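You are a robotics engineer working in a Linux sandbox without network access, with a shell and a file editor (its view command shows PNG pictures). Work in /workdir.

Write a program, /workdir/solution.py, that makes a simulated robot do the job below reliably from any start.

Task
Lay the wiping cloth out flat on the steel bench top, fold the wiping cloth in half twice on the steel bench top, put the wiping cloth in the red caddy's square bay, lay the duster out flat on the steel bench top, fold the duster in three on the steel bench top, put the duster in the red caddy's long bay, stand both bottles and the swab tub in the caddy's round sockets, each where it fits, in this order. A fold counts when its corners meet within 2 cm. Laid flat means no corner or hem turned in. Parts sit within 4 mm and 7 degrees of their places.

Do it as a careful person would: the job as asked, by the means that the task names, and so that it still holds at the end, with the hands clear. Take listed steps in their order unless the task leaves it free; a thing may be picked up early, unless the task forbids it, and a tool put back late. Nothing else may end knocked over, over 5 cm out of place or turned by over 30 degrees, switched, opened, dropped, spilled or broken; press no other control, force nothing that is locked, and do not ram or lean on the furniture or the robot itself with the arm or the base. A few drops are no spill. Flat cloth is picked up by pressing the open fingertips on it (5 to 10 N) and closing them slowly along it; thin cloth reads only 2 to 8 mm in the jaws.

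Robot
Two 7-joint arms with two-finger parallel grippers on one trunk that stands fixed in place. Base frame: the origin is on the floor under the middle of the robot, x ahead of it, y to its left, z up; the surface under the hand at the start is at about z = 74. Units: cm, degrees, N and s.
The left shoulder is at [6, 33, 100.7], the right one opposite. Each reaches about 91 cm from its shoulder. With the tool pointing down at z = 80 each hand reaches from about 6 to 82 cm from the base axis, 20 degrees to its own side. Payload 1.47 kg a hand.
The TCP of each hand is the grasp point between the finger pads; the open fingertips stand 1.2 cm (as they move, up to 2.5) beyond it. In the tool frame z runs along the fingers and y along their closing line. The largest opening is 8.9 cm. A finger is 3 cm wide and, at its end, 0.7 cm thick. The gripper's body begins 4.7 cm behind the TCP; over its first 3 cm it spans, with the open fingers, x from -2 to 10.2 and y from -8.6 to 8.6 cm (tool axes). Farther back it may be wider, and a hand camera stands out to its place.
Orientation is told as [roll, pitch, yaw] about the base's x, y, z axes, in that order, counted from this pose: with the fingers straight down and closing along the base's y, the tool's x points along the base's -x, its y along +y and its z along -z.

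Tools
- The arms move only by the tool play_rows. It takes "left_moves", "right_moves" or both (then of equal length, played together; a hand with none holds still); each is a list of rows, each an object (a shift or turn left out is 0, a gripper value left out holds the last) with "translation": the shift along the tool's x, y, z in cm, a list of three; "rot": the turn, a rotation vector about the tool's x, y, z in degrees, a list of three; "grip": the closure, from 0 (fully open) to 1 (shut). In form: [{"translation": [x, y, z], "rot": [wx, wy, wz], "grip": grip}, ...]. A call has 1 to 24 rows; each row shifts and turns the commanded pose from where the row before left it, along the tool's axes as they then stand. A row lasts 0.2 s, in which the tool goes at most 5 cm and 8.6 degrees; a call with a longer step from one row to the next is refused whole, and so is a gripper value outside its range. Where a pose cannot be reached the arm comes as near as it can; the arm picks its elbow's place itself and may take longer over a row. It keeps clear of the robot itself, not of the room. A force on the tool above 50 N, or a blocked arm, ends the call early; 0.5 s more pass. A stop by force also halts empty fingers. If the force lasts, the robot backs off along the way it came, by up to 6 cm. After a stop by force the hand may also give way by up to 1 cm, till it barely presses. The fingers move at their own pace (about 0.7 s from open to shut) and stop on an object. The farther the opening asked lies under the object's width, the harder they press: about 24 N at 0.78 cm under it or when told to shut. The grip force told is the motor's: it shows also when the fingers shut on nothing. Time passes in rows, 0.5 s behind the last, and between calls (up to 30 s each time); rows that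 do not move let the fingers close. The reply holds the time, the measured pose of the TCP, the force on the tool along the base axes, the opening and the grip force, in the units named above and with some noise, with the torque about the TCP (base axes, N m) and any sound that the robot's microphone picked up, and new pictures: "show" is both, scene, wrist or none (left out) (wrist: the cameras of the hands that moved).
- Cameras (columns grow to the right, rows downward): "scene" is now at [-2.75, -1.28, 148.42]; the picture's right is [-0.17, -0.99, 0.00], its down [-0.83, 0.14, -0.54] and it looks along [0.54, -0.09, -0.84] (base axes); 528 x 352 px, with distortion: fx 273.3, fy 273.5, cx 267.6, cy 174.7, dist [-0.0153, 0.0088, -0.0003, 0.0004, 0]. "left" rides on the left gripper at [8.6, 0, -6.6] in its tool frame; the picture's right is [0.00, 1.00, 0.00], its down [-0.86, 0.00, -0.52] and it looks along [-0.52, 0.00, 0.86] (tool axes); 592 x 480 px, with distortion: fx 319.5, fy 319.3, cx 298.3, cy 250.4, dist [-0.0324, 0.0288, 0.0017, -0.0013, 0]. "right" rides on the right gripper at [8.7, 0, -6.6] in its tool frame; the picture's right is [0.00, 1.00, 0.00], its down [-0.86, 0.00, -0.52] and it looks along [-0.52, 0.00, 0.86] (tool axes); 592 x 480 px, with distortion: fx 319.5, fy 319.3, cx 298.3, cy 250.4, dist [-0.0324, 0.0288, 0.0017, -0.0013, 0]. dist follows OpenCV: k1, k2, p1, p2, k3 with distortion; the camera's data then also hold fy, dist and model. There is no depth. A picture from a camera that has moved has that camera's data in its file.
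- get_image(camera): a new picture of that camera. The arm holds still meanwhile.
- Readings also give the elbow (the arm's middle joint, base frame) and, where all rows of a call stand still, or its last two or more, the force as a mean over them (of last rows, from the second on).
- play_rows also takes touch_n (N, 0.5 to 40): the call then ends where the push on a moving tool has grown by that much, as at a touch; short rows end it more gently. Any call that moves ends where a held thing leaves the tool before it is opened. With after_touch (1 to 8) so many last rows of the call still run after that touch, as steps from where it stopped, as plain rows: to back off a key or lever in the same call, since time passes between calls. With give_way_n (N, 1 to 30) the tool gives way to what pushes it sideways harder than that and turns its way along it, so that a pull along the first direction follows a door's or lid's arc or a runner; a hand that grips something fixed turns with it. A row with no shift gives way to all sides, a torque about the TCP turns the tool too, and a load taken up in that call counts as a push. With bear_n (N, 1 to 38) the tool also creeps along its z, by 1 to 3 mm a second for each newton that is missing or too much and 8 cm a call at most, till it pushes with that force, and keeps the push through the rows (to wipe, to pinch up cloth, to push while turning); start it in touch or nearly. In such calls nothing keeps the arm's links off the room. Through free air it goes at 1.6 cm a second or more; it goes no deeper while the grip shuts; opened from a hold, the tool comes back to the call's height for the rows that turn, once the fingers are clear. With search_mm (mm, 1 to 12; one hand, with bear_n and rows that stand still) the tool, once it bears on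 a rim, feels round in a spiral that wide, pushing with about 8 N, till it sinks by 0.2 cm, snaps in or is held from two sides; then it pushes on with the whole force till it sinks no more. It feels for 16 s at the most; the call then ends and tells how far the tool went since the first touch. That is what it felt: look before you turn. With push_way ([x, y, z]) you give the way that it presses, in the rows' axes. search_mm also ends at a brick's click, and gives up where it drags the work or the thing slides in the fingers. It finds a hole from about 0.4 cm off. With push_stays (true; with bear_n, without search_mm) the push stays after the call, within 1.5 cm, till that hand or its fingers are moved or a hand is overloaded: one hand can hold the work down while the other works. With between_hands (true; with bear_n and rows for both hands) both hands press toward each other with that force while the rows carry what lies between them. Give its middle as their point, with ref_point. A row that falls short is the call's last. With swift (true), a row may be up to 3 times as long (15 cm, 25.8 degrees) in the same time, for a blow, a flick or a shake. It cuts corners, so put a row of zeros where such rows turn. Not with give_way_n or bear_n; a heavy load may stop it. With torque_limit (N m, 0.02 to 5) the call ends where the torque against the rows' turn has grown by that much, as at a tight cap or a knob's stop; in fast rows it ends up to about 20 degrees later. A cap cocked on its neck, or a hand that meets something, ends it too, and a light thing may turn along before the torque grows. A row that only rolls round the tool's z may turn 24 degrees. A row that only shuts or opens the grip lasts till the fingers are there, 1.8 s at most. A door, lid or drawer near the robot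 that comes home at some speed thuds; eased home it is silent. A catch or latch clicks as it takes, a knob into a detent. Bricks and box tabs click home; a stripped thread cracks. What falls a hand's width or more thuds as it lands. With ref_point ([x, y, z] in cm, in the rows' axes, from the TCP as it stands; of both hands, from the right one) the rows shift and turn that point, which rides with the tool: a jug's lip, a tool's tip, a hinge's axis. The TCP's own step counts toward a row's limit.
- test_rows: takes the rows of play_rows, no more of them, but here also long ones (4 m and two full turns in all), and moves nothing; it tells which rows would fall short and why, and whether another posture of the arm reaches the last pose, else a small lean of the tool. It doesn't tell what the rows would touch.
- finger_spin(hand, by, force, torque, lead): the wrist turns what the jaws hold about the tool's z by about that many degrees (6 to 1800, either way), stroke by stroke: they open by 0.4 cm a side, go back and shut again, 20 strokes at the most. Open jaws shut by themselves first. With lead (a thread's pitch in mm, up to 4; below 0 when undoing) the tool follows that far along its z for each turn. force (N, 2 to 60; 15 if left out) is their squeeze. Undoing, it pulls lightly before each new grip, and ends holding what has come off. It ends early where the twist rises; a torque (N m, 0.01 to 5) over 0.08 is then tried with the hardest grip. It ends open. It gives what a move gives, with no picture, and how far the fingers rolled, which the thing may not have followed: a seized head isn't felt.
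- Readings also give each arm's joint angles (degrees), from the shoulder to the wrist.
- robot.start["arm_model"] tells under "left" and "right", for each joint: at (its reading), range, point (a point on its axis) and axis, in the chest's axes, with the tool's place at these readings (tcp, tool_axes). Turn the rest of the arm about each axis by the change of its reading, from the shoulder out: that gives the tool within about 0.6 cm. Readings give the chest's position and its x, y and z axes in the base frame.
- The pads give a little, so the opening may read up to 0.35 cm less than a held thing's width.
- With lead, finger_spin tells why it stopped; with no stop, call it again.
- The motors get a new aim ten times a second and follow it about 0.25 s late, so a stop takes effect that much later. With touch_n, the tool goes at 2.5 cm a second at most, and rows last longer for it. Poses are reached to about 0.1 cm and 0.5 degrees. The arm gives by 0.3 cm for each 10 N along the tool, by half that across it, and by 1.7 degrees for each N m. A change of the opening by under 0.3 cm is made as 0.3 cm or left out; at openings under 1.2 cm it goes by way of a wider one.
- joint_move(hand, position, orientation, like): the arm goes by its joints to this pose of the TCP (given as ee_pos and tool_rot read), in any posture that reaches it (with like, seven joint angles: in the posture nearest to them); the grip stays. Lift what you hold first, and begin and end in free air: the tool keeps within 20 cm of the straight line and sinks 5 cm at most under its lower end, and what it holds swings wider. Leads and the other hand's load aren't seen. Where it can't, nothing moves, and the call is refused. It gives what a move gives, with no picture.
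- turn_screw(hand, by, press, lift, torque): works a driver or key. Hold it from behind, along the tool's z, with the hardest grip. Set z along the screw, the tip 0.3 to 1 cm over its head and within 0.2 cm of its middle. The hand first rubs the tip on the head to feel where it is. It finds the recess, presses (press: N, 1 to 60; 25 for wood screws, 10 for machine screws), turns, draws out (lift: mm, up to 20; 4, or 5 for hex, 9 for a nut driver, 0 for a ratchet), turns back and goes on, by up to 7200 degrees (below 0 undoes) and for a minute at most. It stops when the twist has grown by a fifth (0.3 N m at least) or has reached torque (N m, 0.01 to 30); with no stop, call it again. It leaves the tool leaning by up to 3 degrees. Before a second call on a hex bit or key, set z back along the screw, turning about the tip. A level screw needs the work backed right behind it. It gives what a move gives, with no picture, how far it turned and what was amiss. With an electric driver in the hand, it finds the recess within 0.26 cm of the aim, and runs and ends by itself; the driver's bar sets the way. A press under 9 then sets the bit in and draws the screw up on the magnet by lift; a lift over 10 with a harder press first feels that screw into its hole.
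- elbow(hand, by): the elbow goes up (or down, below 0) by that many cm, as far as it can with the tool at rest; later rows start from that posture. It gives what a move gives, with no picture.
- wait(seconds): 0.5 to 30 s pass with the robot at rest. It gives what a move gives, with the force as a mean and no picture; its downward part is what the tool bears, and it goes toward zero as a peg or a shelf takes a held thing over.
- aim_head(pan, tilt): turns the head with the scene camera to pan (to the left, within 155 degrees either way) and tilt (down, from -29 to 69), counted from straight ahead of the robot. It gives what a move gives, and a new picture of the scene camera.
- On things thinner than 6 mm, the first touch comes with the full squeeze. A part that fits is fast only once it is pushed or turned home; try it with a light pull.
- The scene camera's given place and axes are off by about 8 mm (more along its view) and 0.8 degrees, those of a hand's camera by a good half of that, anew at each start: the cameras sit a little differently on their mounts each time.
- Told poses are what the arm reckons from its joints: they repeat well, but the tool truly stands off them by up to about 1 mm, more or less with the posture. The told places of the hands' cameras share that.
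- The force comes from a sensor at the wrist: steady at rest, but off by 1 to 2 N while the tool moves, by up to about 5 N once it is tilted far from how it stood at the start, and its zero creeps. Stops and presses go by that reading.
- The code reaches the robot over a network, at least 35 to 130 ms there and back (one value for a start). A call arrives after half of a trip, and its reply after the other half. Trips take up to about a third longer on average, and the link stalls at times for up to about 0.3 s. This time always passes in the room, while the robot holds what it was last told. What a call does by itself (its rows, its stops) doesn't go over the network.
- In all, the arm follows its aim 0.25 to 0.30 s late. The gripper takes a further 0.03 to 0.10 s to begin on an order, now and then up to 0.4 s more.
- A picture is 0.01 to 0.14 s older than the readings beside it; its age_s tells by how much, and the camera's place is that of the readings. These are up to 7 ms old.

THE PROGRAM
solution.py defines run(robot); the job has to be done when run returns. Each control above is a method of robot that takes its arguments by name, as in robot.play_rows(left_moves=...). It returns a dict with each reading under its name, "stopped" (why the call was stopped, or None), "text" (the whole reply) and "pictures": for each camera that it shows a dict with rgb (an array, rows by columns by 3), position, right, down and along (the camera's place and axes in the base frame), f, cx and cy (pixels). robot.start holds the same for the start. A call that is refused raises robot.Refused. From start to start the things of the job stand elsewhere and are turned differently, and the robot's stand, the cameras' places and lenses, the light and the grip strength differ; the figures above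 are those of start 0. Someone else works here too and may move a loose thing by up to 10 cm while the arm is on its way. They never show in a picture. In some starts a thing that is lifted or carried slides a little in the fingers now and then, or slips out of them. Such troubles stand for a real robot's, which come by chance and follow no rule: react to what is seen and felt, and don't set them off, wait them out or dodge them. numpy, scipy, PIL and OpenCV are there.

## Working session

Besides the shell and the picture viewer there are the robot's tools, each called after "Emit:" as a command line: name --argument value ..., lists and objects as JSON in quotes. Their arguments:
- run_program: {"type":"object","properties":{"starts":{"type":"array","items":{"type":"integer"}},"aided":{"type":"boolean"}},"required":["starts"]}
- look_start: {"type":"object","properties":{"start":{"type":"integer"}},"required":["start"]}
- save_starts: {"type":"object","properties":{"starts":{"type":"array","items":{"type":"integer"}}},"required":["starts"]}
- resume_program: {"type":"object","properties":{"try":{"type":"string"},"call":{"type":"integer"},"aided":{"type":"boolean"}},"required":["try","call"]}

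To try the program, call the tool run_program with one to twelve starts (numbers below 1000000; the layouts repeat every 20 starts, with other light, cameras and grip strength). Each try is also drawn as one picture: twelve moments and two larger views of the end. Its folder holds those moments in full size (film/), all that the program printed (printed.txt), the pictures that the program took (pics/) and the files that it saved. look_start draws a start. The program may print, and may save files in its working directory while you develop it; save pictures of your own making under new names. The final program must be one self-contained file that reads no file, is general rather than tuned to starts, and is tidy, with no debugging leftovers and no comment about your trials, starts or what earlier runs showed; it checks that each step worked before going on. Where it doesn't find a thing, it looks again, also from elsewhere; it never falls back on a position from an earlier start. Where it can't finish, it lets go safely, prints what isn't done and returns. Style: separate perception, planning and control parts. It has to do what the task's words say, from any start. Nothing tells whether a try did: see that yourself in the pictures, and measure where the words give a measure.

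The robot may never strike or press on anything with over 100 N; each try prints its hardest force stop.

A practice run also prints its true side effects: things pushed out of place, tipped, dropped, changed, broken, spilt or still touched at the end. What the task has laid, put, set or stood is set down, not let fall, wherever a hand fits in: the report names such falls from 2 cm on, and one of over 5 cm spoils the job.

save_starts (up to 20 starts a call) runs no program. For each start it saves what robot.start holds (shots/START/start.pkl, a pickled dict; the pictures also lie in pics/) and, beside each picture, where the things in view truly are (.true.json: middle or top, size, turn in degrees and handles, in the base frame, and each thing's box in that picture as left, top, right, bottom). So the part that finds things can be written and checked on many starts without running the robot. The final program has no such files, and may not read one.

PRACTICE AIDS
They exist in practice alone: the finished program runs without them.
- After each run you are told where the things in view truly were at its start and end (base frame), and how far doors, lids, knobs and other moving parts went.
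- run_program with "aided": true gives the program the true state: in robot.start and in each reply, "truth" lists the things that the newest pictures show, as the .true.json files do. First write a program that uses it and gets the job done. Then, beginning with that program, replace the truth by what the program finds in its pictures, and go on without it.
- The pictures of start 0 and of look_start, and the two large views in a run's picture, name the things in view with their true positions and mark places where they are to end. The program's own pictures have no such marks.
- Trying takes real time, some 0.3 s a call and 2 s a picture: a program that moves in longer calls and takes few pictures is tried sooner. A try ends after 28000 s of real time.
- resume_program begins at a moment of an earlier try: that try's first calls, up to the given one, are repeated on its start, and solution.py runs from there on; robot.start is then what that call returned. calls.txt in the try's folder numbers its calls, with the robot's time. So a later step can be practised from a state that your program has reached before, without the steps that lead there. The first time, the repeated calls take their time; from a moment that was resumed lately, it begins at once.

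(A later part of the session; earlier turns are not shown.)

View /workdir/pics/m.png

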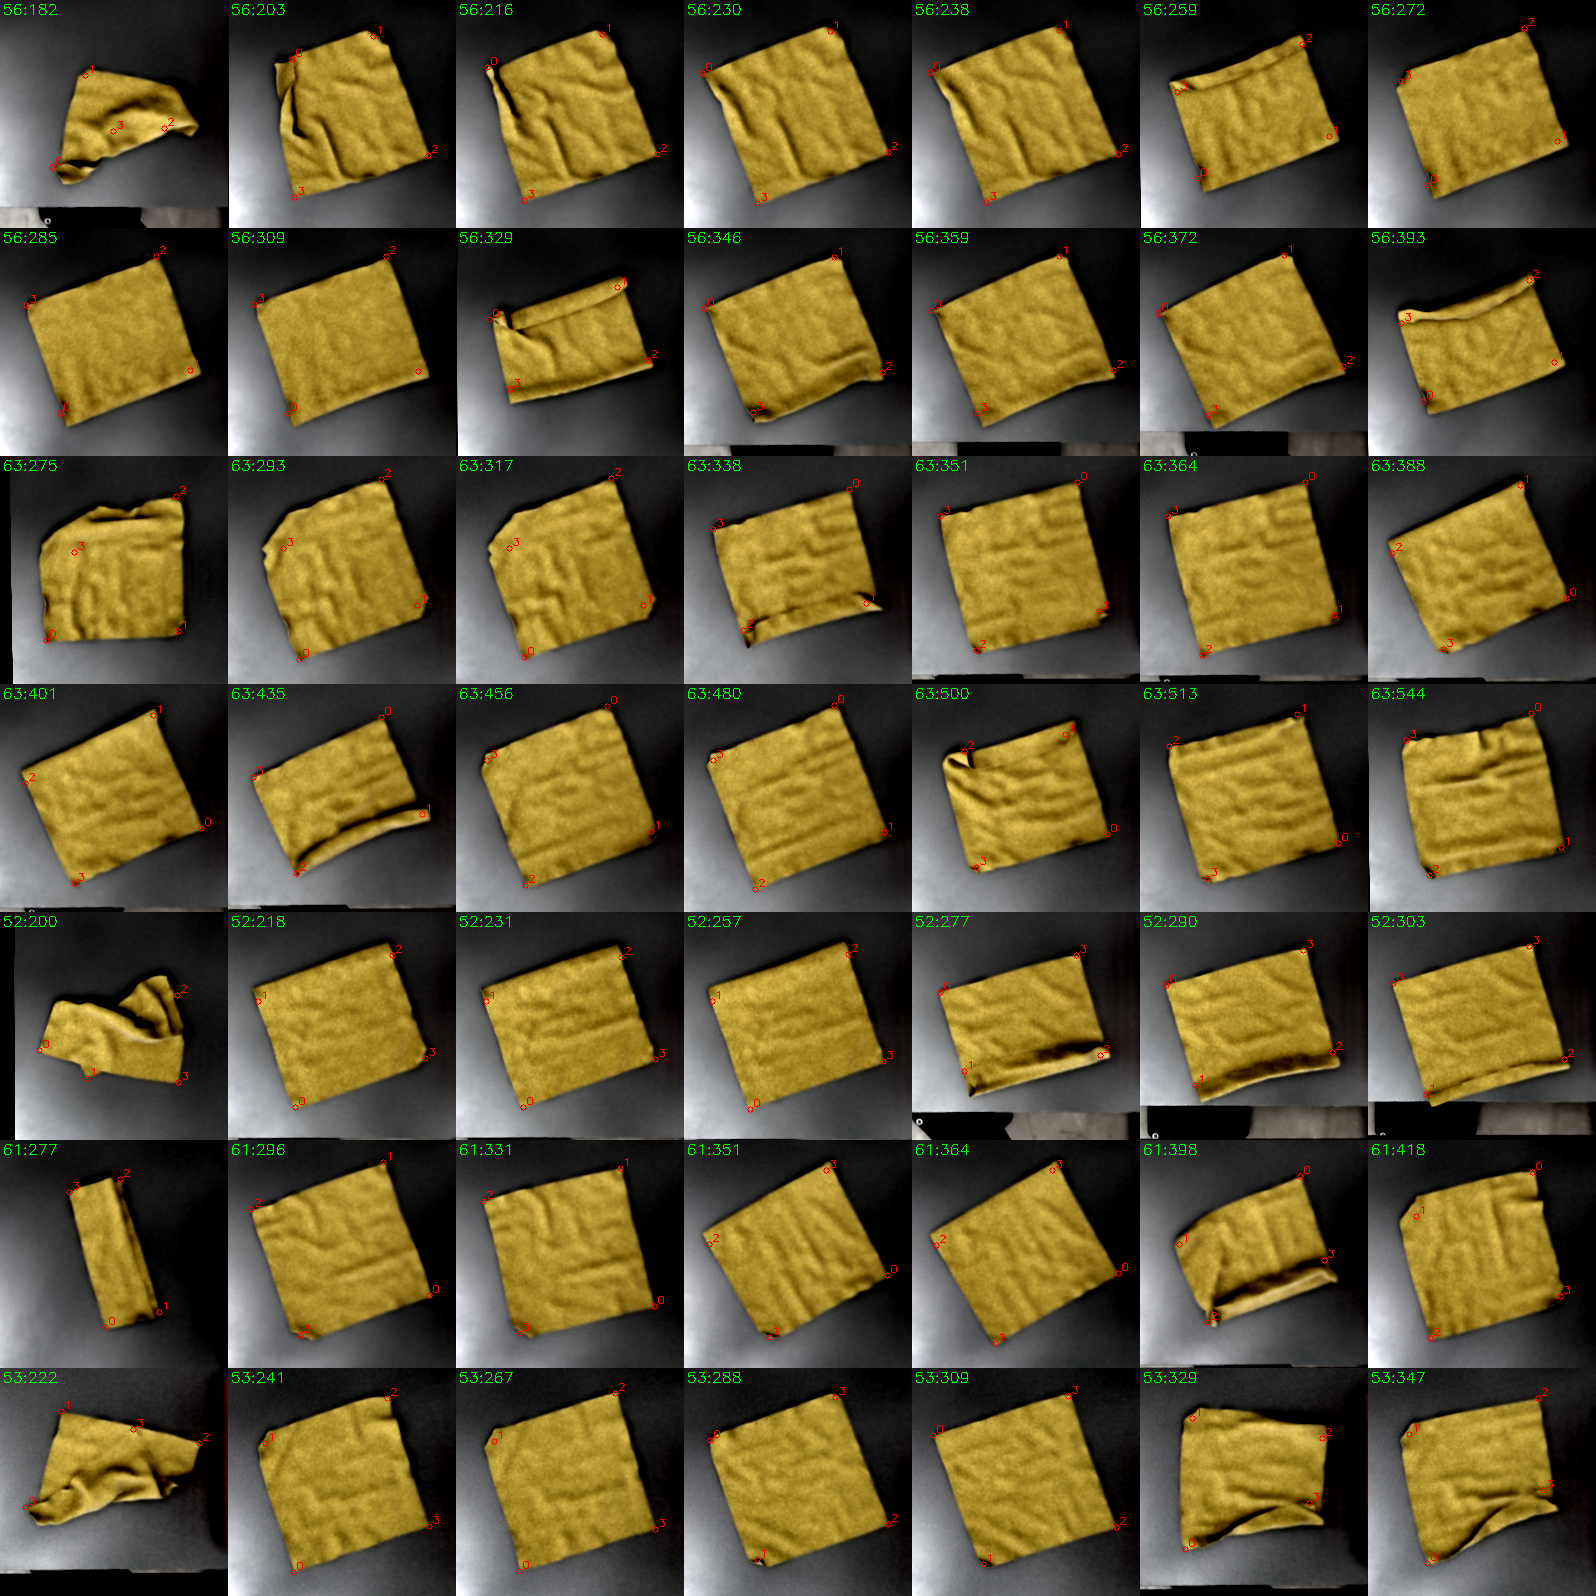

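```bash
cd /workdir && wc -l src/*.py && cat src/a_head.py src/g_clothplan.py
```

```text
    64 src/a_head.py
   122 src/b_view.py
   153 src/c_caddy.py
   189 src/d_cloth.py
   166 src/e_round.py
   146 src/f_plan.py
   298 src/g_clothplan.py
   117 src/g_roundplan.py
   271 src/h_arms.py
   105 src/i_place.py
   366 src/j_cloth.py
   141 src/k_round.py
    36 src/l_job.py
  2174 total
"""Flatten, fold and stow two cloths, then stand two bottles and a tub in the caddy.

Perception turns pictures into outlines and places, planning picks grips and paths,
control moves the arms, and the job strings them together. Units: cm, degrees, N, s.
"""
import contextlib
import functools
import itertools
import math
import re
from dataclasses import dataclass, field, replace

import cv2
import numpy as np
from scipy.ndimage import map_coordinates
from scipy.optimize import least_squares, minimize
from scipy.spatial.transform import Rotation

HANDS = ("left", "right")
TABLE = 74.0
RIM = TABLE + 3.0
CADDY_FLOOR = TABLE + 0.4
CADDY_FOOT = TABLE + 0.75


class Trouble(Exception):
    """A step did not work."""


class Setback(Trouble):
    """A step went wrong in a way that doing it again makes good; the hands are empty."""


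class OutOfTime(Exception):
    """The job has to be given up."""


def unit(v):
    return np.asarray(v, float) / max(np.linalg.norm(v), 1e-9)


def apart(a, b):
    return float(np.linalg.norm(np.asarray(a, float) - b))


def at(xy, z):
    return np.array([xy[0], xy[1], z], float)


def heading(v):
    return math.degrees(math.atan2(v[1], v[0]))


def toward(angle):
    return np.array([math.cos(math.radians(angle)), math.sin(math.radians(angle))])


def across(v):
    return np.array([-v[1], v[0]], float)


def wrap(angle, about=0.0, period=360.0):
    return (angle - about + period / 2) % period - period / 2 + about



@dataclass(frozen=True)
class Nip:
    """A way to pinch cloth: how far inside of its outline, how wide, how hard, how far the hand goes inward
    as it shuts, and by how much it leans so that the outer finger is the lower one."""
    inset: float
    gap: float
    force: float
    shift: float = 0.0
    tilt: float = 0.0


@dataclass(frozen=True)
class Cloth:
    """A square cloth, its size when folded, and the nip that then takes it by an edge."""
    name: str
    colour: str
    side: float
    folded: tuple
    lip: Nip
    bay: Bay


WIPING_CLOTH = Cloth("wiping cloth", "blue", 29.7, (14.85, 14.85), Nip(1.0, 4.0, 8.0, 2.0, 6.0), SQUARE_BAY)
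DUSTER = Cloth("duster", "yellow", 26.9, (26.9, 9.0), Nip(1.0, 4.0, 8.0, 2.0, 6.0), LONG_BAY)
TIP_NIPS = (Nip(1.4, 4.0, 8.0, 0.7), Nip(1.8, 5.0, 10.0, 0.7), Nip(2.2, 5.6, 13.0, 0.7))
RIDGE_NIPS = (Nip(2.5, 4.5, 8.0), Nip(3.2, 4.5, 10.0), Nip(2.8, 5.2, 12.0))
TENT_NIPS = (Nip(2.2, 4.5, 12.0), Nip(2.0, 4.6, 16.0), Nip(2.4, 4.8, 20.0))
TENT_HEIGHT, TENT_SLOPE = 7.5, 21.0
LAY_HEADING = 20.0
FOLD_TOLERANCE = 2.2


def work_centre(bench, caddy):
    """A free place on the bench top where the hands reach all corners of a cloth."""
    y = max(caddy.corners()[:, 1].max() + 25, 3.0)
    near_corner = np.array([0.0, y]) + 19.6 * toward(LAY_HEADING + 135) - SHOULDERS["left"][:2]
    clear_of_shoulder = math.sqrt(max((NEAREST + 0.5) ** 2 - near_corner[1] ** 2, 0)) - near_corner[0]
    return np.array([max(bench.near + 22, 44.0, clear_of_shoulder), y])


def unevenness(patch, cloth):
    """By how many cm a cloth is off lying flat; large where it isn't open."""
    quad = fit_quad(patch)
    if quad is None or patch.area < 0.74 * cloth.side ** 2:
        return 10.0
    lacking = cloth.side - hem_lengths(patch, quad).min()
    return max(quad.dents.max(), 0.7 * (cloth.side - quad.sides.min()), quad.waviness, 0.4 * quad.skew,
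               min(2 * (lacking - 1.15), 0.7 * lacking))


def fold_error(quad, length, width):
    """By how many cm a folded cloth is off a rectangle of the size that it should have."""
    if quad is None:
        return 10.0
    sides = np.roll(quad.sides, int(quad.sides[0] + quad.sides[2] < quad.sides[1] + quad.sides[3]))
    over = sides - [length, width, length, width]
    return max(1.2 * over.max(), -0.8 * over.min(), 0.8 * quad.dents.max(), 1.2 * quad.waviness, 0.7 * quad.skew)


def pinch_poses(hand, spot, direction, gap):
    """The poses in reach that pinch at a spot along a direction with both fingertips level."""
    yaw = closing_yaw(hand, spot, direction)
    poses = [Pose(at(spot, TABLE), yaw + half, lean * toward(yaw), gap)
             for half in (0, -180, 180) for lean in (0, 6, -6, 12, -12, 20, -20)]
    return [pose for pose in poses if wrist_strain(hand, pose) < 155 and in_reach(hand, pose.moved(up=9))]


def easiest_grips(choices, later=lambda hand, pose: pose):
    """One pose a hand from its choices, or None. `later` tells how the hand will stand at the end."""
    def effort(hand, pose):
        strain = wrist_strain(hand, later(hand, pose))
        return max(strain, wrist_strain(hand, pose)) + 8 * apart(pose.lean, 0) + 1000 * (strain > 163)

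    options = [dict(zip(choices, poses)) for poses in itertools.product(*choices.values())]
    for effort_sum, k in sorted((sum(effort(*item) for item in poses.items()), k) for k, poses in enumerate(options)):
        if effort_sum < 1000 and (len(choices) == 1 or hands_room(options[k]) > 1.6):
            return options[k]
    return None


def by_side(first, second, place=lambda thing: thing):
    """Two things, each for the hand on its side."""
    return dict(zip(HANDS, sorted((first, second), key=lambda thing: -place(thing)[1])))


@dataclass
class Spread:
    """Two grips with the ways from them into the cloth, the hands' turns in the air and the way they then draw.

    With `flip` the cloth comes to lie on its other face, so that what was tucked under shows on top."""
    nip: Nip
    inward: dict
    grips: dict
    turns: dict
    way: np.ndarray
    flip: bool

    def outward(self, poses):
        """The ways in which the pinched tips point when the hands stand like this."""
        return {hand: toward(heading(-self.inward[hand]) + pose.yaw - self.grips[hand].yaw) for hand, pose in poses.items()}


def rim_between(patch, a, b):
    steps = abs(a.index - b.index)
    return min(steps, len(patch.outline) - steps) * OUTLINE_STEP


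def spread_choices(patch, quad, cloth):
    """Pairs of tips with how much they promise to open the cloth."""
    if quad is not None and patch.area > 0.72 * cloth.side ** 2:
        tips = quad_tips(patch, quad)
        return [(a.quality * b.quality * math.exp(-abs(cloth.side - side) / 3), a, b)
                for a, b, side in zip(tips, tips[1:] + tips[:1], quad.sides)]
    choices = []
    for a, b in itertools.combinations(find_tips(patch), 2):
        span = apart(a.place, b.place) / cloth.side
        hem = abs(rim_between(patch, a, b) / cloth.side - 1) < 0.25
        fit = 0.5 if span > 1.04 else (1.0 if hem else 0.7) * min(1.0, 0.35 + span)
        choices.append(((0.1 + a.quality) * (0.1 + b.quality) * fit, a, b))
    return choices


def ranked_pairs(patch, quad, cloth, released):
    """Pairs of tips, best first. Taking the cloth again where it was just released gains little."""
    def worth(promise, a, b):
        again = sum(any(apart(tip.place, place) < 6 for place in released) for tip in (a, b))
        squarely = abs(unit(a.place - b.place) @ toward(LAY_HEADING + 90))
        return promise * (0.75 + 0.25 * squarely) * (1.0, 0.9, 0.15)[again]

    return sorted(((worth(*choice), *choice[1:]) for choice in spread_choices(patch, quad, cloth)),
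                  key=lambda choice: -choice[0])


def plan_spread(patch, a, b, centre, nip, flip):
    """How to spread a cloth by these two tips, or None where the hands can't take both."""
    tips = by_side(a, b, lambda tip: tip.place)
    spots = {hand: tip.place + nip.inset * tip.inward for hand, tip in tips.items()}
    line = unit(spots["left"] - spots["right"])
    if apart(*spots.values()) < 11.5 or line[1] < 0.2:
        return None
    ahead = toward(LAY_HEADING) * np.sign((patch.middle - a.place) @ across(line) + 1e-6)
    swing = LAY_HEADING + 90 - heading(line)
    out = {"left": toward(LAY_HEADING + 90), "right": toward(LAY_HEADING - 90)}
    turns = {hand: swing + wrap(heading(out[hand] * (-0.4 if flip else 1) + ahead) - heading(-tip.inward) - swing)
             for hand, tip in tips.items()}
    grips = easiest_grips({hand: pinch_poses(hand, spots[hand], tip.inward, nip.gap) for hand, tip in tips.items()},
                          lambda hand, pose: Pose(at(centre + 12 * out[hand], TABLE), pose.yaw + turns[hand]))
    inward = {hand: tip.inward for hand, tip in tips.items()}
    return Spread(nip, inward, grips, turns, -ahead if flip else ahead, flip) if grips else None


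@dataclass
class Stroke:
    """Where a smoothing stroke for a corner begins, which way it goes and how far the hand opens for it."""
    corner: np.ndarray
    start: np.ndarray
    way: np.ndarray
    gap: float
    need: float


def corner_strokes(patch, quad, cloth):
    """A stroke for each corner: out along the diagonal, or across a hem that is turned in there."""
    short = np.maximum(cloth.side - quad.sides, 0)
    along = [unit(quad.corners[(k + 1) % 4] - quad.corners[k]) for k in range(4)]

    def turned_in(k):
        band = [quad.corners[k] + s * along[k] + depth * across(along[k])
                for s in np.arange(2, quad.sides[k] - 2) for depth in np.arange(0.9, 5.0, 0.2)]
        return (short[k - 1] + short[(k + 1) % 4]) * (0.03 + patch.roughness(band))

    hem = max(range(4), key=turned_in)
    widths = {hem: (short[hem - 1], along[hem]), (hem + 1) % 4: (short[(hem + 1) % 4], -along[hem])}
    strokes = []
    for k, (corner, dent) in enumerate(zip(quad.corners, quad.dents)):
        width, inward = widths.get(k, (0.0, None))
        if width > 1.7:
            way = unit(-across(along[hem]) - 0.25 * inward)
            strokes.append(Stroke(corner, corner + 2.0 * inward - max(width + 2.7, 6.0) * way, way, 8.6, width ** 2))
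        else:
            way, inset = unit(corner - quad.middle), float(np.clip(2 * dent + 2.2, 6.0, 9.0))
            need = dent ** 2 + 0.25 * min(max(short[k], short[k - 1]), 1.7) ** 2
            strokes.append(Stroke(corner, corner - inset * way, way, min(inset + 1.0, 8.6), need))
    return strokes


def plan_smoothing(patch, quad, cloth, stroked):
    """Strokes and poses for the two neighbouring corners that need it most, or None.

    Corners that have been stroked before count for less."""
    def need(stroke):
        return stroke.need / (1 + sum(apart(stroke.corner, place) < 6 for place in stroked)) ** 2

    strokes = corner_strokes(patch, quad, cloth)
    for pair in sorted(zip(strokes, strokes[1:] + strokes[:1]), key=lambda pair: -sum(map(need, pair))):
        pair = by_side(*pair, lambda stroke: stroke.start)
        poses = easiest_grips({hand: pinch_poses(hand, stroke.start, stroke.way, 1.0) for hand, stroke in pair.items()})
        if poses:
            return pair, poses
    return None


def drawing_path(end, way, hang, drag, floor=TABLE):
    """Points along which cloth that hangs `hang` below the fingertips is laid down and drawn `drag` further."""
    start = end - way * (hang + drag)
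    touch = min(1.5 + drag / 2, 5.0)
    return [at(start, floor + hang + 2.5), at(start + way * touch, floor + hang - 0.5),
            at(end - way * 2.0, floor + 1.6), at(end, floor + 0.8)]


def fold_line(quad, share, way):
    """The line across a quad at a share of its sides that run nearest to `way`.

    Returns its two ends, the way that those sides truly run, and their length."""
    options = []
    for k in range(4):
        a, b, c, d = np.roll(quad.corners, k, 0)
        options.append((a + share * (d - a), b + share * (c - b), unit(d - a + c - b), (apart(a, d) + apart(b, c)) / 2))
    return max(options, key=lambda option: option[2] @ way)


def line_grips(first, second, nip):
    """Two grips on a fold line that close across it, or None."""
    line = unit(second - first)
    spots = by_side(first + nip.inset * line, second - nip.inset * line)
    return easiest_grips({hand: pinch_poses(hand, spot, across(line), nip.gap) for hand, spot in spots.items()})


def astride_ridge(grips, right, slope, depth):
    """The left hand astride of a ridge that slopes down from where the right hand holds it."""
    line, angle = unit(grips["left"].xy - grips["right"].xy), math.radians(slope)
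    reach = apart(grips["left"].xy, grips["right"].xy) - 0.4
    along, down = reach * math.cos(angle) - depth * math.sin(angle), reach * math.sin(angle) + depth * math.cos(angle)
    return Pose(right.moved(along * line, up=1.2 - down).tip, grips["left"].yaw, grips["left"].lean - slope * line)


def carried(held, middle, swing=0.0):
    """Hands moved as one, so that the point between their tips is at `middle`, and turned about it."""
    centre = np.mean([pose.tip for pose in held.values()], axis=0)
    turn = Rotation.from_euler("z", swing, degrees=True).as_matrix()
    return {hand: Pose(middle + turn @ (pose.tip - centre), pose.yaw + swing, turn[:2, :2] @ pose.lean)
            for hand, pose in held.items()}


def plan_stow(quad, cloth, caddy):
    """Grips on the near edge of a folded cloth, the way out over that edge, and the length that hangs from them.

    A wide edge is taken by both hands, a narrow one by the right hand."""
    nip, target, way = cloth.lip, caddy.place(cloth.bay.middle), toward(caddy.turn + 180)
    first, second, out, length = fold_line(quad, 1.0, toward(LAY_HEADING + 180))
    line, edge = unit(second - first), (first + second) / 2
    spots = by_side(first + 2.5 * line, second - 2.5 * line) if cloth.folded[1] > 13 else {"right": edge}
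    hang, swing = length - nip.inset - nip.gap / 2, wrap(heading(way) - heading(out))

    def there(hand, pose, along=0.0, up=0.0):
        side = (pose.xy - edge) @ across(out)
        return Pose(at(target + along * way + side * across(way), TABLE + up), pose.yaw + swing,
                    apart(pose.lean, 0) * toward(heading(pose.lean) + swing))

    def reaching(hand, poses):
        highest = [there(hand, pose, -length / 2, hang + 4) for pose in poses]
        lacking = [apart(within_reach(hand, pose).lean, pose.lean) for pose in highest]
        return [pose for pose, lean in zip(poses, lacking) if lean <= min(lacking) + 3]

    grips = easiest_grips({hand: reaching(hand, [pose.but(lean=pose.lean - nip.tilt * out) for pose in
                                                 pinch_poses(hand, spot - nip.inset * out, out, nip.gap)])
                           for hand, spot in spots.items()}, there)
    if grips is None:
        raise Setback(f"the folded {cloth.name} is out of reach")
    return grips, out, hang


def path_into_bay(caddy, cloth, hang):
    """Points along which a hanging cloth first touches the far wall of its bay and is then drawn in over it."""
    middle, way = caddy.place(cloth.bay.middle), toward(caddy.turn + 180)
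    start, end = middle - way * (cloth.bay.half[0] + 1.2), middle + way * (hang - cloth.folded[0] / 2 + 0.3)
    return [at(start - 1.5 * way, RIM + hang + 3.0), at(start, RIM + hang - 0.3),
            at(end - 2.5 * way, CADDY_FLOOR + 2.0), at(end, CADDY_FLOOR + 1.0)]


def peeling_stroke(patch):
    """For a cloth that lies folded corner to corner: a place on the upper corner and a shift that bares the lower one."""
    size, corners = cv2.minEnclosingTriangle(patch.outline.astype(np.float32)[:, None])
    apex, a, b = max((np.roll(corners[:, 0], k, 0) for k in range(3)), key=lambda three: apart(three[1], three[2]))
    if patch.area < 0.8 * size:
        return None
    inward = unit((a + b) / 2 - apex)
    tip = patch.outline[np.argmin(patch.outline @ inward)]
    return tip + 3.0 * inward, 9.0 * inward


def spot_between_walls(patch, caddy):
    """A place on a cloth that lies in or on the caddy, with none of its walls under it."""
    places = patch.inner_places(2.0)[::7]
    room = np.max([caddy.gap(places)] + [-caddy.beyond(bay, places).max(1) for bay in (SQUARE_BAY, LONG_BAY)], axis=0)
    return places[np.argmax(np.minimum(room, 4.5) + 0.1 * patch.grid.read(patch.inside, places))]
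```

```bash
cd /workdir && cat src/j_cloth.py
```

```text
class ClothWork:
    """Flattens, folds and stows one cloth."""

    def __init__(self, arms, place, cloth):
        self.arms, self.place, self.cloth = arms, place, cloth
        self.whereabouts = self.doubted = None
        self.released, self.misses, self.peeled = [], 0, False

    def put_away(self):
        """Lay the cloth flat, fold it and put it in its bay; begin anew where a fold doesn't hold."""
        for _ in range(5):
            with contextlib.suppress(Setback):
                return self.stow(self.fold(*self.lay_flat()))
        raise Trouble(f"the {self.cloth.name} doesn't stay folded")

    def fold(self, patch, quad):
        raise NotImplementedError

    def see(self, height=50.0):
        """The whole cloth, seen from above."""
        arms, place = self.arms, self.place
        for attempt in range(6):
            if self.whereabouts is None:
                patch = find_patch(arms.look("scene"), self.cloth.colour, place.bench, 1.0)
                self.whereabouts = (place.centre, place.caddy.middle)[attempt % 2] if patch is None else patch.middle
            hand, other = HANDS if self.whereabouts[1] > place.centre[1] - 20 else HANDS[::-1]
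            yaw = (270, 180, 180, 120)[2 * (hand == "right") + attempt // 2 % 2]
            arms.travel({hand: view_pose(hand, self.whereabouts, yaw, height), other: place.rest(other)})
            patch = find_patch(arms.look(hand), self.cloth.colour, place.bench, 0.2 if hand == "left" else 0.9)
            self.whereabouts = None if patch is None else patch.box()[0]
            if patch is not None and patch.whole:
                return patch
            height = min(height + 5, 55)
        raise Trouble(f"the {self.cloth.name} is not in view")

    def see_from_right(self, patch):
        """The cloth as the right hand sees it from the other side, where a raised corner can't pass for a flat one."""
        arms = self.arms
        arms.travel({"left": self.place.rest("left"), "right": view_pose("right", patch.middle, 90, 50.0)})
        other = find_patch(arms.look("right"), self.cloth.colour, self.place.bench)
        return other if other is not None and other.whole else patch

    def approach(self, grips, patch):
        """Bring the hands over their grips. Tells whether the cloth still lies as it was seen."""
        waiting = {hand: self.place.rest(hand) for hand in HANDS if hand not in grips}
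        self.arms.travel({**waiting, **{hand: pose.raised_to(TABLE + 9) for hand, pose in grips.items()}})
        hand = next(iter(grips))
        seen_twice = self.doubted is not None and apart(self.doubted, patch.middle) < 0.8
        unmoved = seen_twice or lies_as_seen(patch, self.arms.look(hand), self.cloth.colour, grips[hand].xy)
        self.doubted = None if unmoved else patch.middle
        return unmoved

    def carry(self, waypoints, **options):
        """Move with the cloth. Where that fails or a hand loses it, lay it down and give the step up."""
        hands = list(waypoints[0])
        stopped = "the cloth slipped" if not self.arms.hold_cloth(hands) else self.arms.follow(waypoints, **options)
        if stopped or not self.arms.hold_cloth(hands):
            self.put_down(hands)
            raise Setback(f"the {self.cloth.name} had to be put down: {stopped or 'it slipped'}")

    def put_down(self, hands):
        """Lay whatever these hands still hold on the free bench top."""
        arms, centre = self.arms, self.place.centre
        holding = [hand for hand in hands if arms.hold_cloth([hand])]
        self.whereabouts, self.released = None, []
        if len(holding) == 1 and arms.pose(holding[0]).tip[2] > TABLE + 6:
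            hand = holding[0]
            other = HANDS[hand == "left"]
            arms.follow([{other: aside(other, arms.pose(other)).but(gap=WIDEST)}])
            way, yaw = toward(90 if hand == "left" else -90), arms.pose(hand).yaw
            path = drawing_path(centre + 11 * way, way, self.cloth.side, 2.0)
            arms.follow([{hand: Pose(point, yaw)} for point in [at(arms.pose(hand).xy, path[0][2])] + path], step=3)
        elif holding:
            arms.follow([carried(arms.poses(holding), at(centre, arms.pose(holding[0]).tip[2])),
                         carried(arms.poses(holding), at(centre + [8, 0], TABLE + 1.0))] if len(holding) == 2 else
                        [{holding[0]: arms.pose(holding[0]).moved(up=-0.1)}], step=3)
        if holding:
            arms.let_go(holding, 5.0)

    def move_aside(self):
        """Slide the cloth off the free part of the bench top."""
        bench, centre = self.place.bench, self.place.centre
        for _ in range(5):
            patch = self.see(42.0)
            if np.hypot(*(patch.outline - centre).T).min() > 26:
                return
            self.slide_to(patch, np.array([bench.near + 36, bench.left - 14]))
        raise Trouble(f"the {self.cloth.name} can't be moved out of the way")

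    def slide_to(self, patch, spot):
        """Push the cloth to a spot by the part of it that goes first."""
        shift = spot - patch.middle
        shift *= min(1.0, 28 / apart(shift, 0))
        inner = patch.inner_places(2.5)
        lead = inner[np.argmax((inner - patch.middle) @ unit(shift) - 0.5 * np.abs((inner - patch.middle) @ across(unit(shift))))]
        if self.push(patch, lead, shift, 4.0):
            self.whereabouts = patch.middle + shift

    def push(self, patch, spot, shift, force):
        """Press on a spot of the cloth and push it along. Tells whether that was done."""
        for hand in HANDS:
            grips = easiest_grips({hand: [pose for pose in pinch_poses(hand, spot, shift, 1.5)
                                          if in_reach(hand, pose.moved(shift, up=3))]})
            if grips:
                if not self.approach(grips, patch):
                    return False
                self.arms.slide(hand, grips[hand], shift, force)
                return True
        raise Trouble(f"the {self.cloth.name} is out of reach")

    def lay_flat(self):
        """Spread and smooth the cloth until it lies flat. Returns its patch and quad."""
        cloth, stroked, stale, widest, last = self.cloth, [], 0, 0.0, 10.0
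        for attempt in range(36):
            patch, rounds = self.see(), len(stroked) // 2
            tolerance = 0.62 + 0.08 * rounds + 0.02 * attempt
            if unevenness(patch, cloth) < tolerance:
                other = self.see_from_right(patch)
                if unevenness(other, cloth) >= tolerance:
                    patch = other
                elif apart(patch.middle, self.place.centre) < 12:
                    return patch, fit_quad(patch)
            off, quad = unevenness(patch, cloth), fit_quad(patch)
            stale = 0 if patch.area > 1.08 * widest else stale + 1
            widest = max(widest, patch.area)
            gaining = rounds < 2 or (rounds < 6 and off < max(last - 0.25, 1.3))
            smoothing = tolerance <= off < 6 and gaining and plan_smoothing(patch, quad, cloth, stroked)
            doubled = 0.38 < patch.area / cloth.side ** 2 < 0.56 and not self.peeled and peeling_stroke(patch)
            last, self.peeled = off, bool(doubled)
            if self.place.caddy.gap(patch.outline).min() < 0.5:
                self.fetch(patch)
            elif smoothing:
                stroked += self.smooth(patch, *smoothing)
                continue
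            elif doubled:
                self.push(patch, *doubled, 2.5)
            elif stale > 3 and patch.area < 0.6 * cloth.side ** 2:
                self.shake_loose(patch, attempt)
                stale, widest = 0, 0.0
            else:
                with contextlib.suppress(Setback):
                    self.open_further(patch, quad, flip=bool(stroked))
            stroked = []
        raise Trouble(f"the {cloth.name} doesn't lie flat")

    def smooth(self, patch, strokes, poses):
        """Stroke two corners outward. Returns the corners that were stroked."""
        if not self.approach(poses, patch):
            return []
        self.arms.smooth(poses, {hand: stroke.way for hand, stroke in strokes.items()},
                         {hand: stroke.gap for hand, stroke in strokes.items()}, 7.0, pull=0.6)
        return [stroke.corner for stroke in strokes.values()]

    def open_further(self, patch, quad, flip):
        centre, pairs = self.place.centre, ranked_pairs(patch, quad, self.cloth, self.released)
        astray = apart(patch.middle, centre) > 10
        for worth, a, b in pairs:
            if worth < (0.7 if astray else 0.0) * pairs[0][0] or astray and patch.area < 0.28 * self.cloth.side ** 2:
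                break
            plan = plan_spread(patch, a, b, centre, TIP_NIPS[self.misses % len(TIP_NIPS)], flip)
            if plan:
                return self.spread(plan) if self.approach(plan.grips, patch) else None
        return self.slide_to(patch, centre) if astray else self.shake_loose(patch, 0)

    def spread(self, plan):
        """Pinch two tips, let the cloth hang between them and draw it out over the bench."""
        arms, centre, side = self.arms, self.place.centre, self.cloth.side
        if not arms.pinch(plan.grips, plan.nip.force, slack=0.8,
                          shifts={hand: inward * plan.nip.shift for hand, inward in plan.inward.items()}):
            arms.unpinch_tips(plan.outward(arms.poses()))
            self.misses += 1
            return
        self.misses, self.whereabouts = 0, centre
        held, line = arms.poses(), toward(LAY_HEADING + 90)
        swing = wrap(heading(line) - heading(held["left"].xy - held["right"].xy))
        span = np.clip(apart(held["left"].xy, held["right"].xy) - 0.8, 10.5, side - 3)
        yaws = {hand: pose.yaw + swing for hand, pose in held.items()}
        self.carry([{hand: pose.moved(up=14) for hand, pose in held.items()},
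                    carried(held, at(centre, TABLE + 19), swing / 2),
                    side_by_side(at(centre, TABLE + 20), line, span, yaws)], step=2.6)
        span = arms.tauten(side - 4.2)
        for share in (1.0, 0.6, 0.3, 0.0):
            yaws = {hand: pose.yaw + swing + share * (plan.turns[hand] - swing) for hand, pose in held.items()}
            if hands_room(side_by_side(at(centre, TABLE), line, span, yaws)) > 1.5:
                break
        hang = side - 1.5
        path = [side_by_side(point, line, span, yaws)
                for point in drawing_path(centre + plan.way * (hang / 2 - 1.5), plan.way, hang, 6.5)]
        self.carry([side_by_side(at(centre, TABLE + hang), line, span, yaws), *path[:1] * 4], step=3)
        self.carry(path[1:], step=2.2)
        self.released = [pose.xy for pose in arms.poses().values()]
        if plan.flip:
            arms.sweep_free(HANDS, 4.5 * plan.way)
        else:
            arms.unpinch_tips(plan.outward(arms.poses()))

    def shake_loose(self, patch, choice):
        """Lift the top layer alone near a tip, so that folds fall out, and lay the cloth down again."""
        tips = find_tips(patch)
        for tip in tips[choice % max(len(tips), 1):] + tips:
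            grips = easiest_grips({"left": pinch_poses("left", tip.place + 4.0 * tip.inward, tip.inward, 4.0)})
            if grips:
                if self.approach(grips, patch):
                    if self.arms.pinch(grips, 7.0, TABLE + 0.5):
                        self.arms.rise(["left"], 28.0)
                    self.put_down(["left"])
                return
        self.slide_to(patch, self.place.centre + [1, 0])

    def fetch(self, patch):
        """Take the cloth out of or off the caddy and lay it on the free bench top."""
        arms, caddy = self.arms, self.place.caddy
        grips = easiest_grips({"right": pinch_poses("right", spot_between_walls(patch, caddy), toward(caddy.turn), 4.5)})
        if grips is None:
            raise Trouble(f"the {self.cloth.name} is out of reach")
        arms.travel({"left": self.place.rest("left"), "right": grips["right"].raised_to(RIM + 4)})
        if arms.pinch(grips, 9.0, arms.feel_down("right", TABLE + 0.3)) and arms.opening("right") < 2.5:
            arms.rise(["right"], self.cloth.side + 3)
            self.put_down(["right"])
        else:
            arms.let_go(["right"], 5.0)

    def take_by_line(self, patch, quad, share, way, nips, take):
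        """Take hold of a ridge along a fold line with both hands.

        Returns the line's middle, the way across it, the cloth's length that way and the width of the pinch."""
        for nip in nips:
            first, second, way, length = fold_line(quad, share, way)
            grips = line_grips(first, second, nip)
            if grips is None:
                raise Setback(f"the fold line of the {self.cloth.name} is out of reach")
            if self.approach(grips, patch) and take(grips, nip):
                return (first + second) / 2, way, length, nip.gap
            patch = self.see()
            quad = fit_quad(patch)
            if quad is None:
                break
        raise Setback(f"the {self.cloth.name} can't be taken along its fold line")

    def pinch_ridge(self, grips, nip):
        """Pinch a single layer with both hands, or else smooth it out again. Tells whether they hold it."""
        arms, thickest = self.arms, 0.8 if nip is RIDGE_NIPS[0] else 2.0
        if arms.pinch(grips, nip.force, TABLE + 0.25) and max(map(arms.opening, HANDS)) < thickest:
            return True
        arms.unpinch(HANDS, nip.gap + 1.0, nip.force)
        return False

    def see_folded(self, length, width):
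        """The cloth and its quad, if it lies folded to this size."""
        patch = self.see(44.0)
        quad = fit_quad(patch)
        if fold_error(quad, length, width) > FOLD_TOLERANCE:
            raise Setback(f"the corners of the {self.cloth.name} don't meet")
        return patch, quad

    def stow(self, patch):
        """Put the folded cloth in its bay."""
        place, bay = self.place, self.cloth.bay
        for _ in range(5):
            if place.caddy_has_moved():
                place.look_at_caddy()
            if place.caddy.gap(patch.outline).min() > 0.5:
                with contextlib.suppress(Setback):
                    self.lay_in_bay(patch)
            elif place.caddy.beyond(bay, patch.outline).max() < 2.5:
                self.nudge_into_bay(patch)
            else:
                break
            patch = self.see_folded(*self.cloth.folded)[0]
            if self.is_in_bay(patch):
                return
        raise Setback(f"the {self.cloth.name} doesn't lie in the {bay.name}")

    def is_in_bay(self, patch):
        return self.place.caddy.beyond(self.cloth.bay, patch.outline).max() < 0.4

    def lay_in_bay(self, patch):
        """Take the folded cloth by its near edge, let it hang and lay it into its bay."""
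        arms, place, nip = self.arms, self.place, self.cloth.lip
        grips, out, hang = plan_stow(fit_quad(patch), self.cloth, place.caddy)
        if not self.approach(grips, patch):
            return
        if not arms.pinch(grips, nip.force, TABLE + 0.7, dict.fromkeys(grips, -nip.shift * out)):
            return arms.let_go(list(grips), 3.0)
        held, way = arms.poses(grips), toward(place.caddy.turn + 180)
        middle, swing = np.mean([pose.xy for pose in held.values()], axis=0), wrap(heading(way) - heading(out))
        path = path_into_bay(place.caddy, self.cloth, hang)
        self.carry([carried(held, at(middle - 0.3 * hang * out, TABLE + 0.6 * hang)),
                    carried(held, at(middle - 0.7 * hang * out, path[0][2]))], step=1.5)
        self.carry([carried(held, path[0], swing)], step=2.0, turn=4)
        self.whereabouts = place.caddy.place(self.cloth.bay.middle)
        if place.caddy_has_moved():
            path, self.whereabouts = drawing_path(place.centre + way * hang / 2, way, hang, 4.0, TABLE + 0.3), place.centre
        self.carry([carried(held, point, swing) for point in path[:1] * 4 + path[1:]], step=1.2)
        arms.let_go(list(grips), 3.0)

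    def nudge_into_bay(self, patch):
        """Push a cloth that rests on a wall of its bay toward the bay's middle."""
        caddy, middle = self.place.caddy, patch.box()[0]
        shift = caddy.place(self.cloth.bay.middle) - middle
        grips = easiest_grips({"right": pinch_poses("right", middle + unit(shift), toward(caddy.turn), 1.5)})
        if grips and self.approach(grips, patch):
            self.arms.slide("right", grips["right"], shift, top=CADDY_FLOOR + 1.0)


class WipingClothWork(ClothWork):

    def fold(self, patch, quad):
        side, first, second = self.cloth.side, toward(LAY_HEADING - 90), toward(LAY_HEADING + 180)
        self.halve(first, 0.0, *self.take_by_line(patch, quad, 0.5, first, RIDGE_NIPS, self.pinch_ridge))
        patch, quad = self.see_folded(side, side / 2)
        self.halve(second, 0.3, *self.take_by_line(patch, quad, 0.5, second, TENT_NIPS, self.squeeze_ridge))
        return self.see_folded(*self.cloth.folded)[0]

    def squeeze_ridge(self, grips, nip):
        """Take both layers of the halved cloth. Tells whether the hands hold them.

        The right hand pinches them where the fold joins them and lifts them into a tent, whose ridge the left hand takes."""
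        arms = self.arms
        arms.pinch({"right": grips["right"]}, nip.force, TABLE + 0.5)
        if not 0.27 < arms.opening("right") < 0.8:
            arms.unpinch(["right"], nip.gap + 1.0, nip.force)
            return False
        right = arms.pose("right").raised_to(TABLE + TENT_HEIGHT)
        left = astride_ridge(grips, right, TENT_SLOPE, 2.0)
        arms.move({"left": left.moved(2.5 * unit(left.xy - right.xy), up=6.5).but(gap=5.5)})
        self.carry([{"right": right}], step=0.8)
        for depth in (2.0, 3.0):
            arms.move({"left": astride_ridge(grips, right, TENT_SLOPE, depth).but(gap=5.5)}, step=2.0)
            if arms.squeeze("left") > 0.32:
                break
        self.carry([{"left": astride_ridge(grips, right, 0.0, depth), "right": right}], step=1.0)
        return True

    def halve(self, way, thicker, middle, now, length, gap):
        """Lift the cloth by its middle line, so that the halves hang together, and lay them down toward `way`."""
        swing = wrap(heading(way) - heading(now))
        swing, way = (swing, way) if abs(swing) > 12 else (0.0, now)
        held, hang = self.arms.poses(), (length - gap) / 2
        level = {hand: pose.raised_to(TABLE) for hand, pose in held.items()}
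        start = self.place.centre - way * (hang / 2 + 5 - gap / 4)
        path = [(held, 0, hang + 2.8)] * 6 + [(held, 0.7, hang + 1.4), (held, 2.5, hang - 0.3),
                                              (level, hang + 3, 1.5 + thicker), (level, hang + 5, 0.8 + thicker)]
        self.carry([carried(held, at(middle, TABLE + hang + 2.8))], step=1.6)
        self.carry([carried(held, at(start, TABLE + hang + 2.8), swing)], step=1.5, turn=3)
        self.carry([carried(hands, at(start + way * along, TABLE + z), swing) for hands, along, z in path], step=1.2)
        self.arms.let_go(HANDS, 3.5)
        self.whereabouts = self.place.centre


class DusterWork(ClothWork):

    def fold(self, patch, quad):
        """Lift the cloth along a third and carry that ridge over to the far hem."""
        middle, way, length, gap = self.take_by_line(patch, quad, 1 / 3, toward(LAY_HEADING - 90), RIDGE_NIPS,
                                                     self.pinch_ridge)
        held, flap = self.arms.poses(), length / 3 - gap / 2
        hinge = middle + way * flap
        path = [(flap * math.cos(angle) + 0.4 * (angle < 1), (flap + 0.6) * math.sin(angle) + 0.9)
                for angle in np.radians([150, 120, 100, 90, 90, 90, 75, 60, 45, 30, 15, 0])]
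        self.carry([carried(held, at(hinge + way * along, TABLE + z)) for along, z in path], step=1.1)
        self.arms.let_go(HANDS, 3.5)
        self.whereabouts = middle + way * length / 2
        return self.see_folded(*self.cloth.folded)[0]
```

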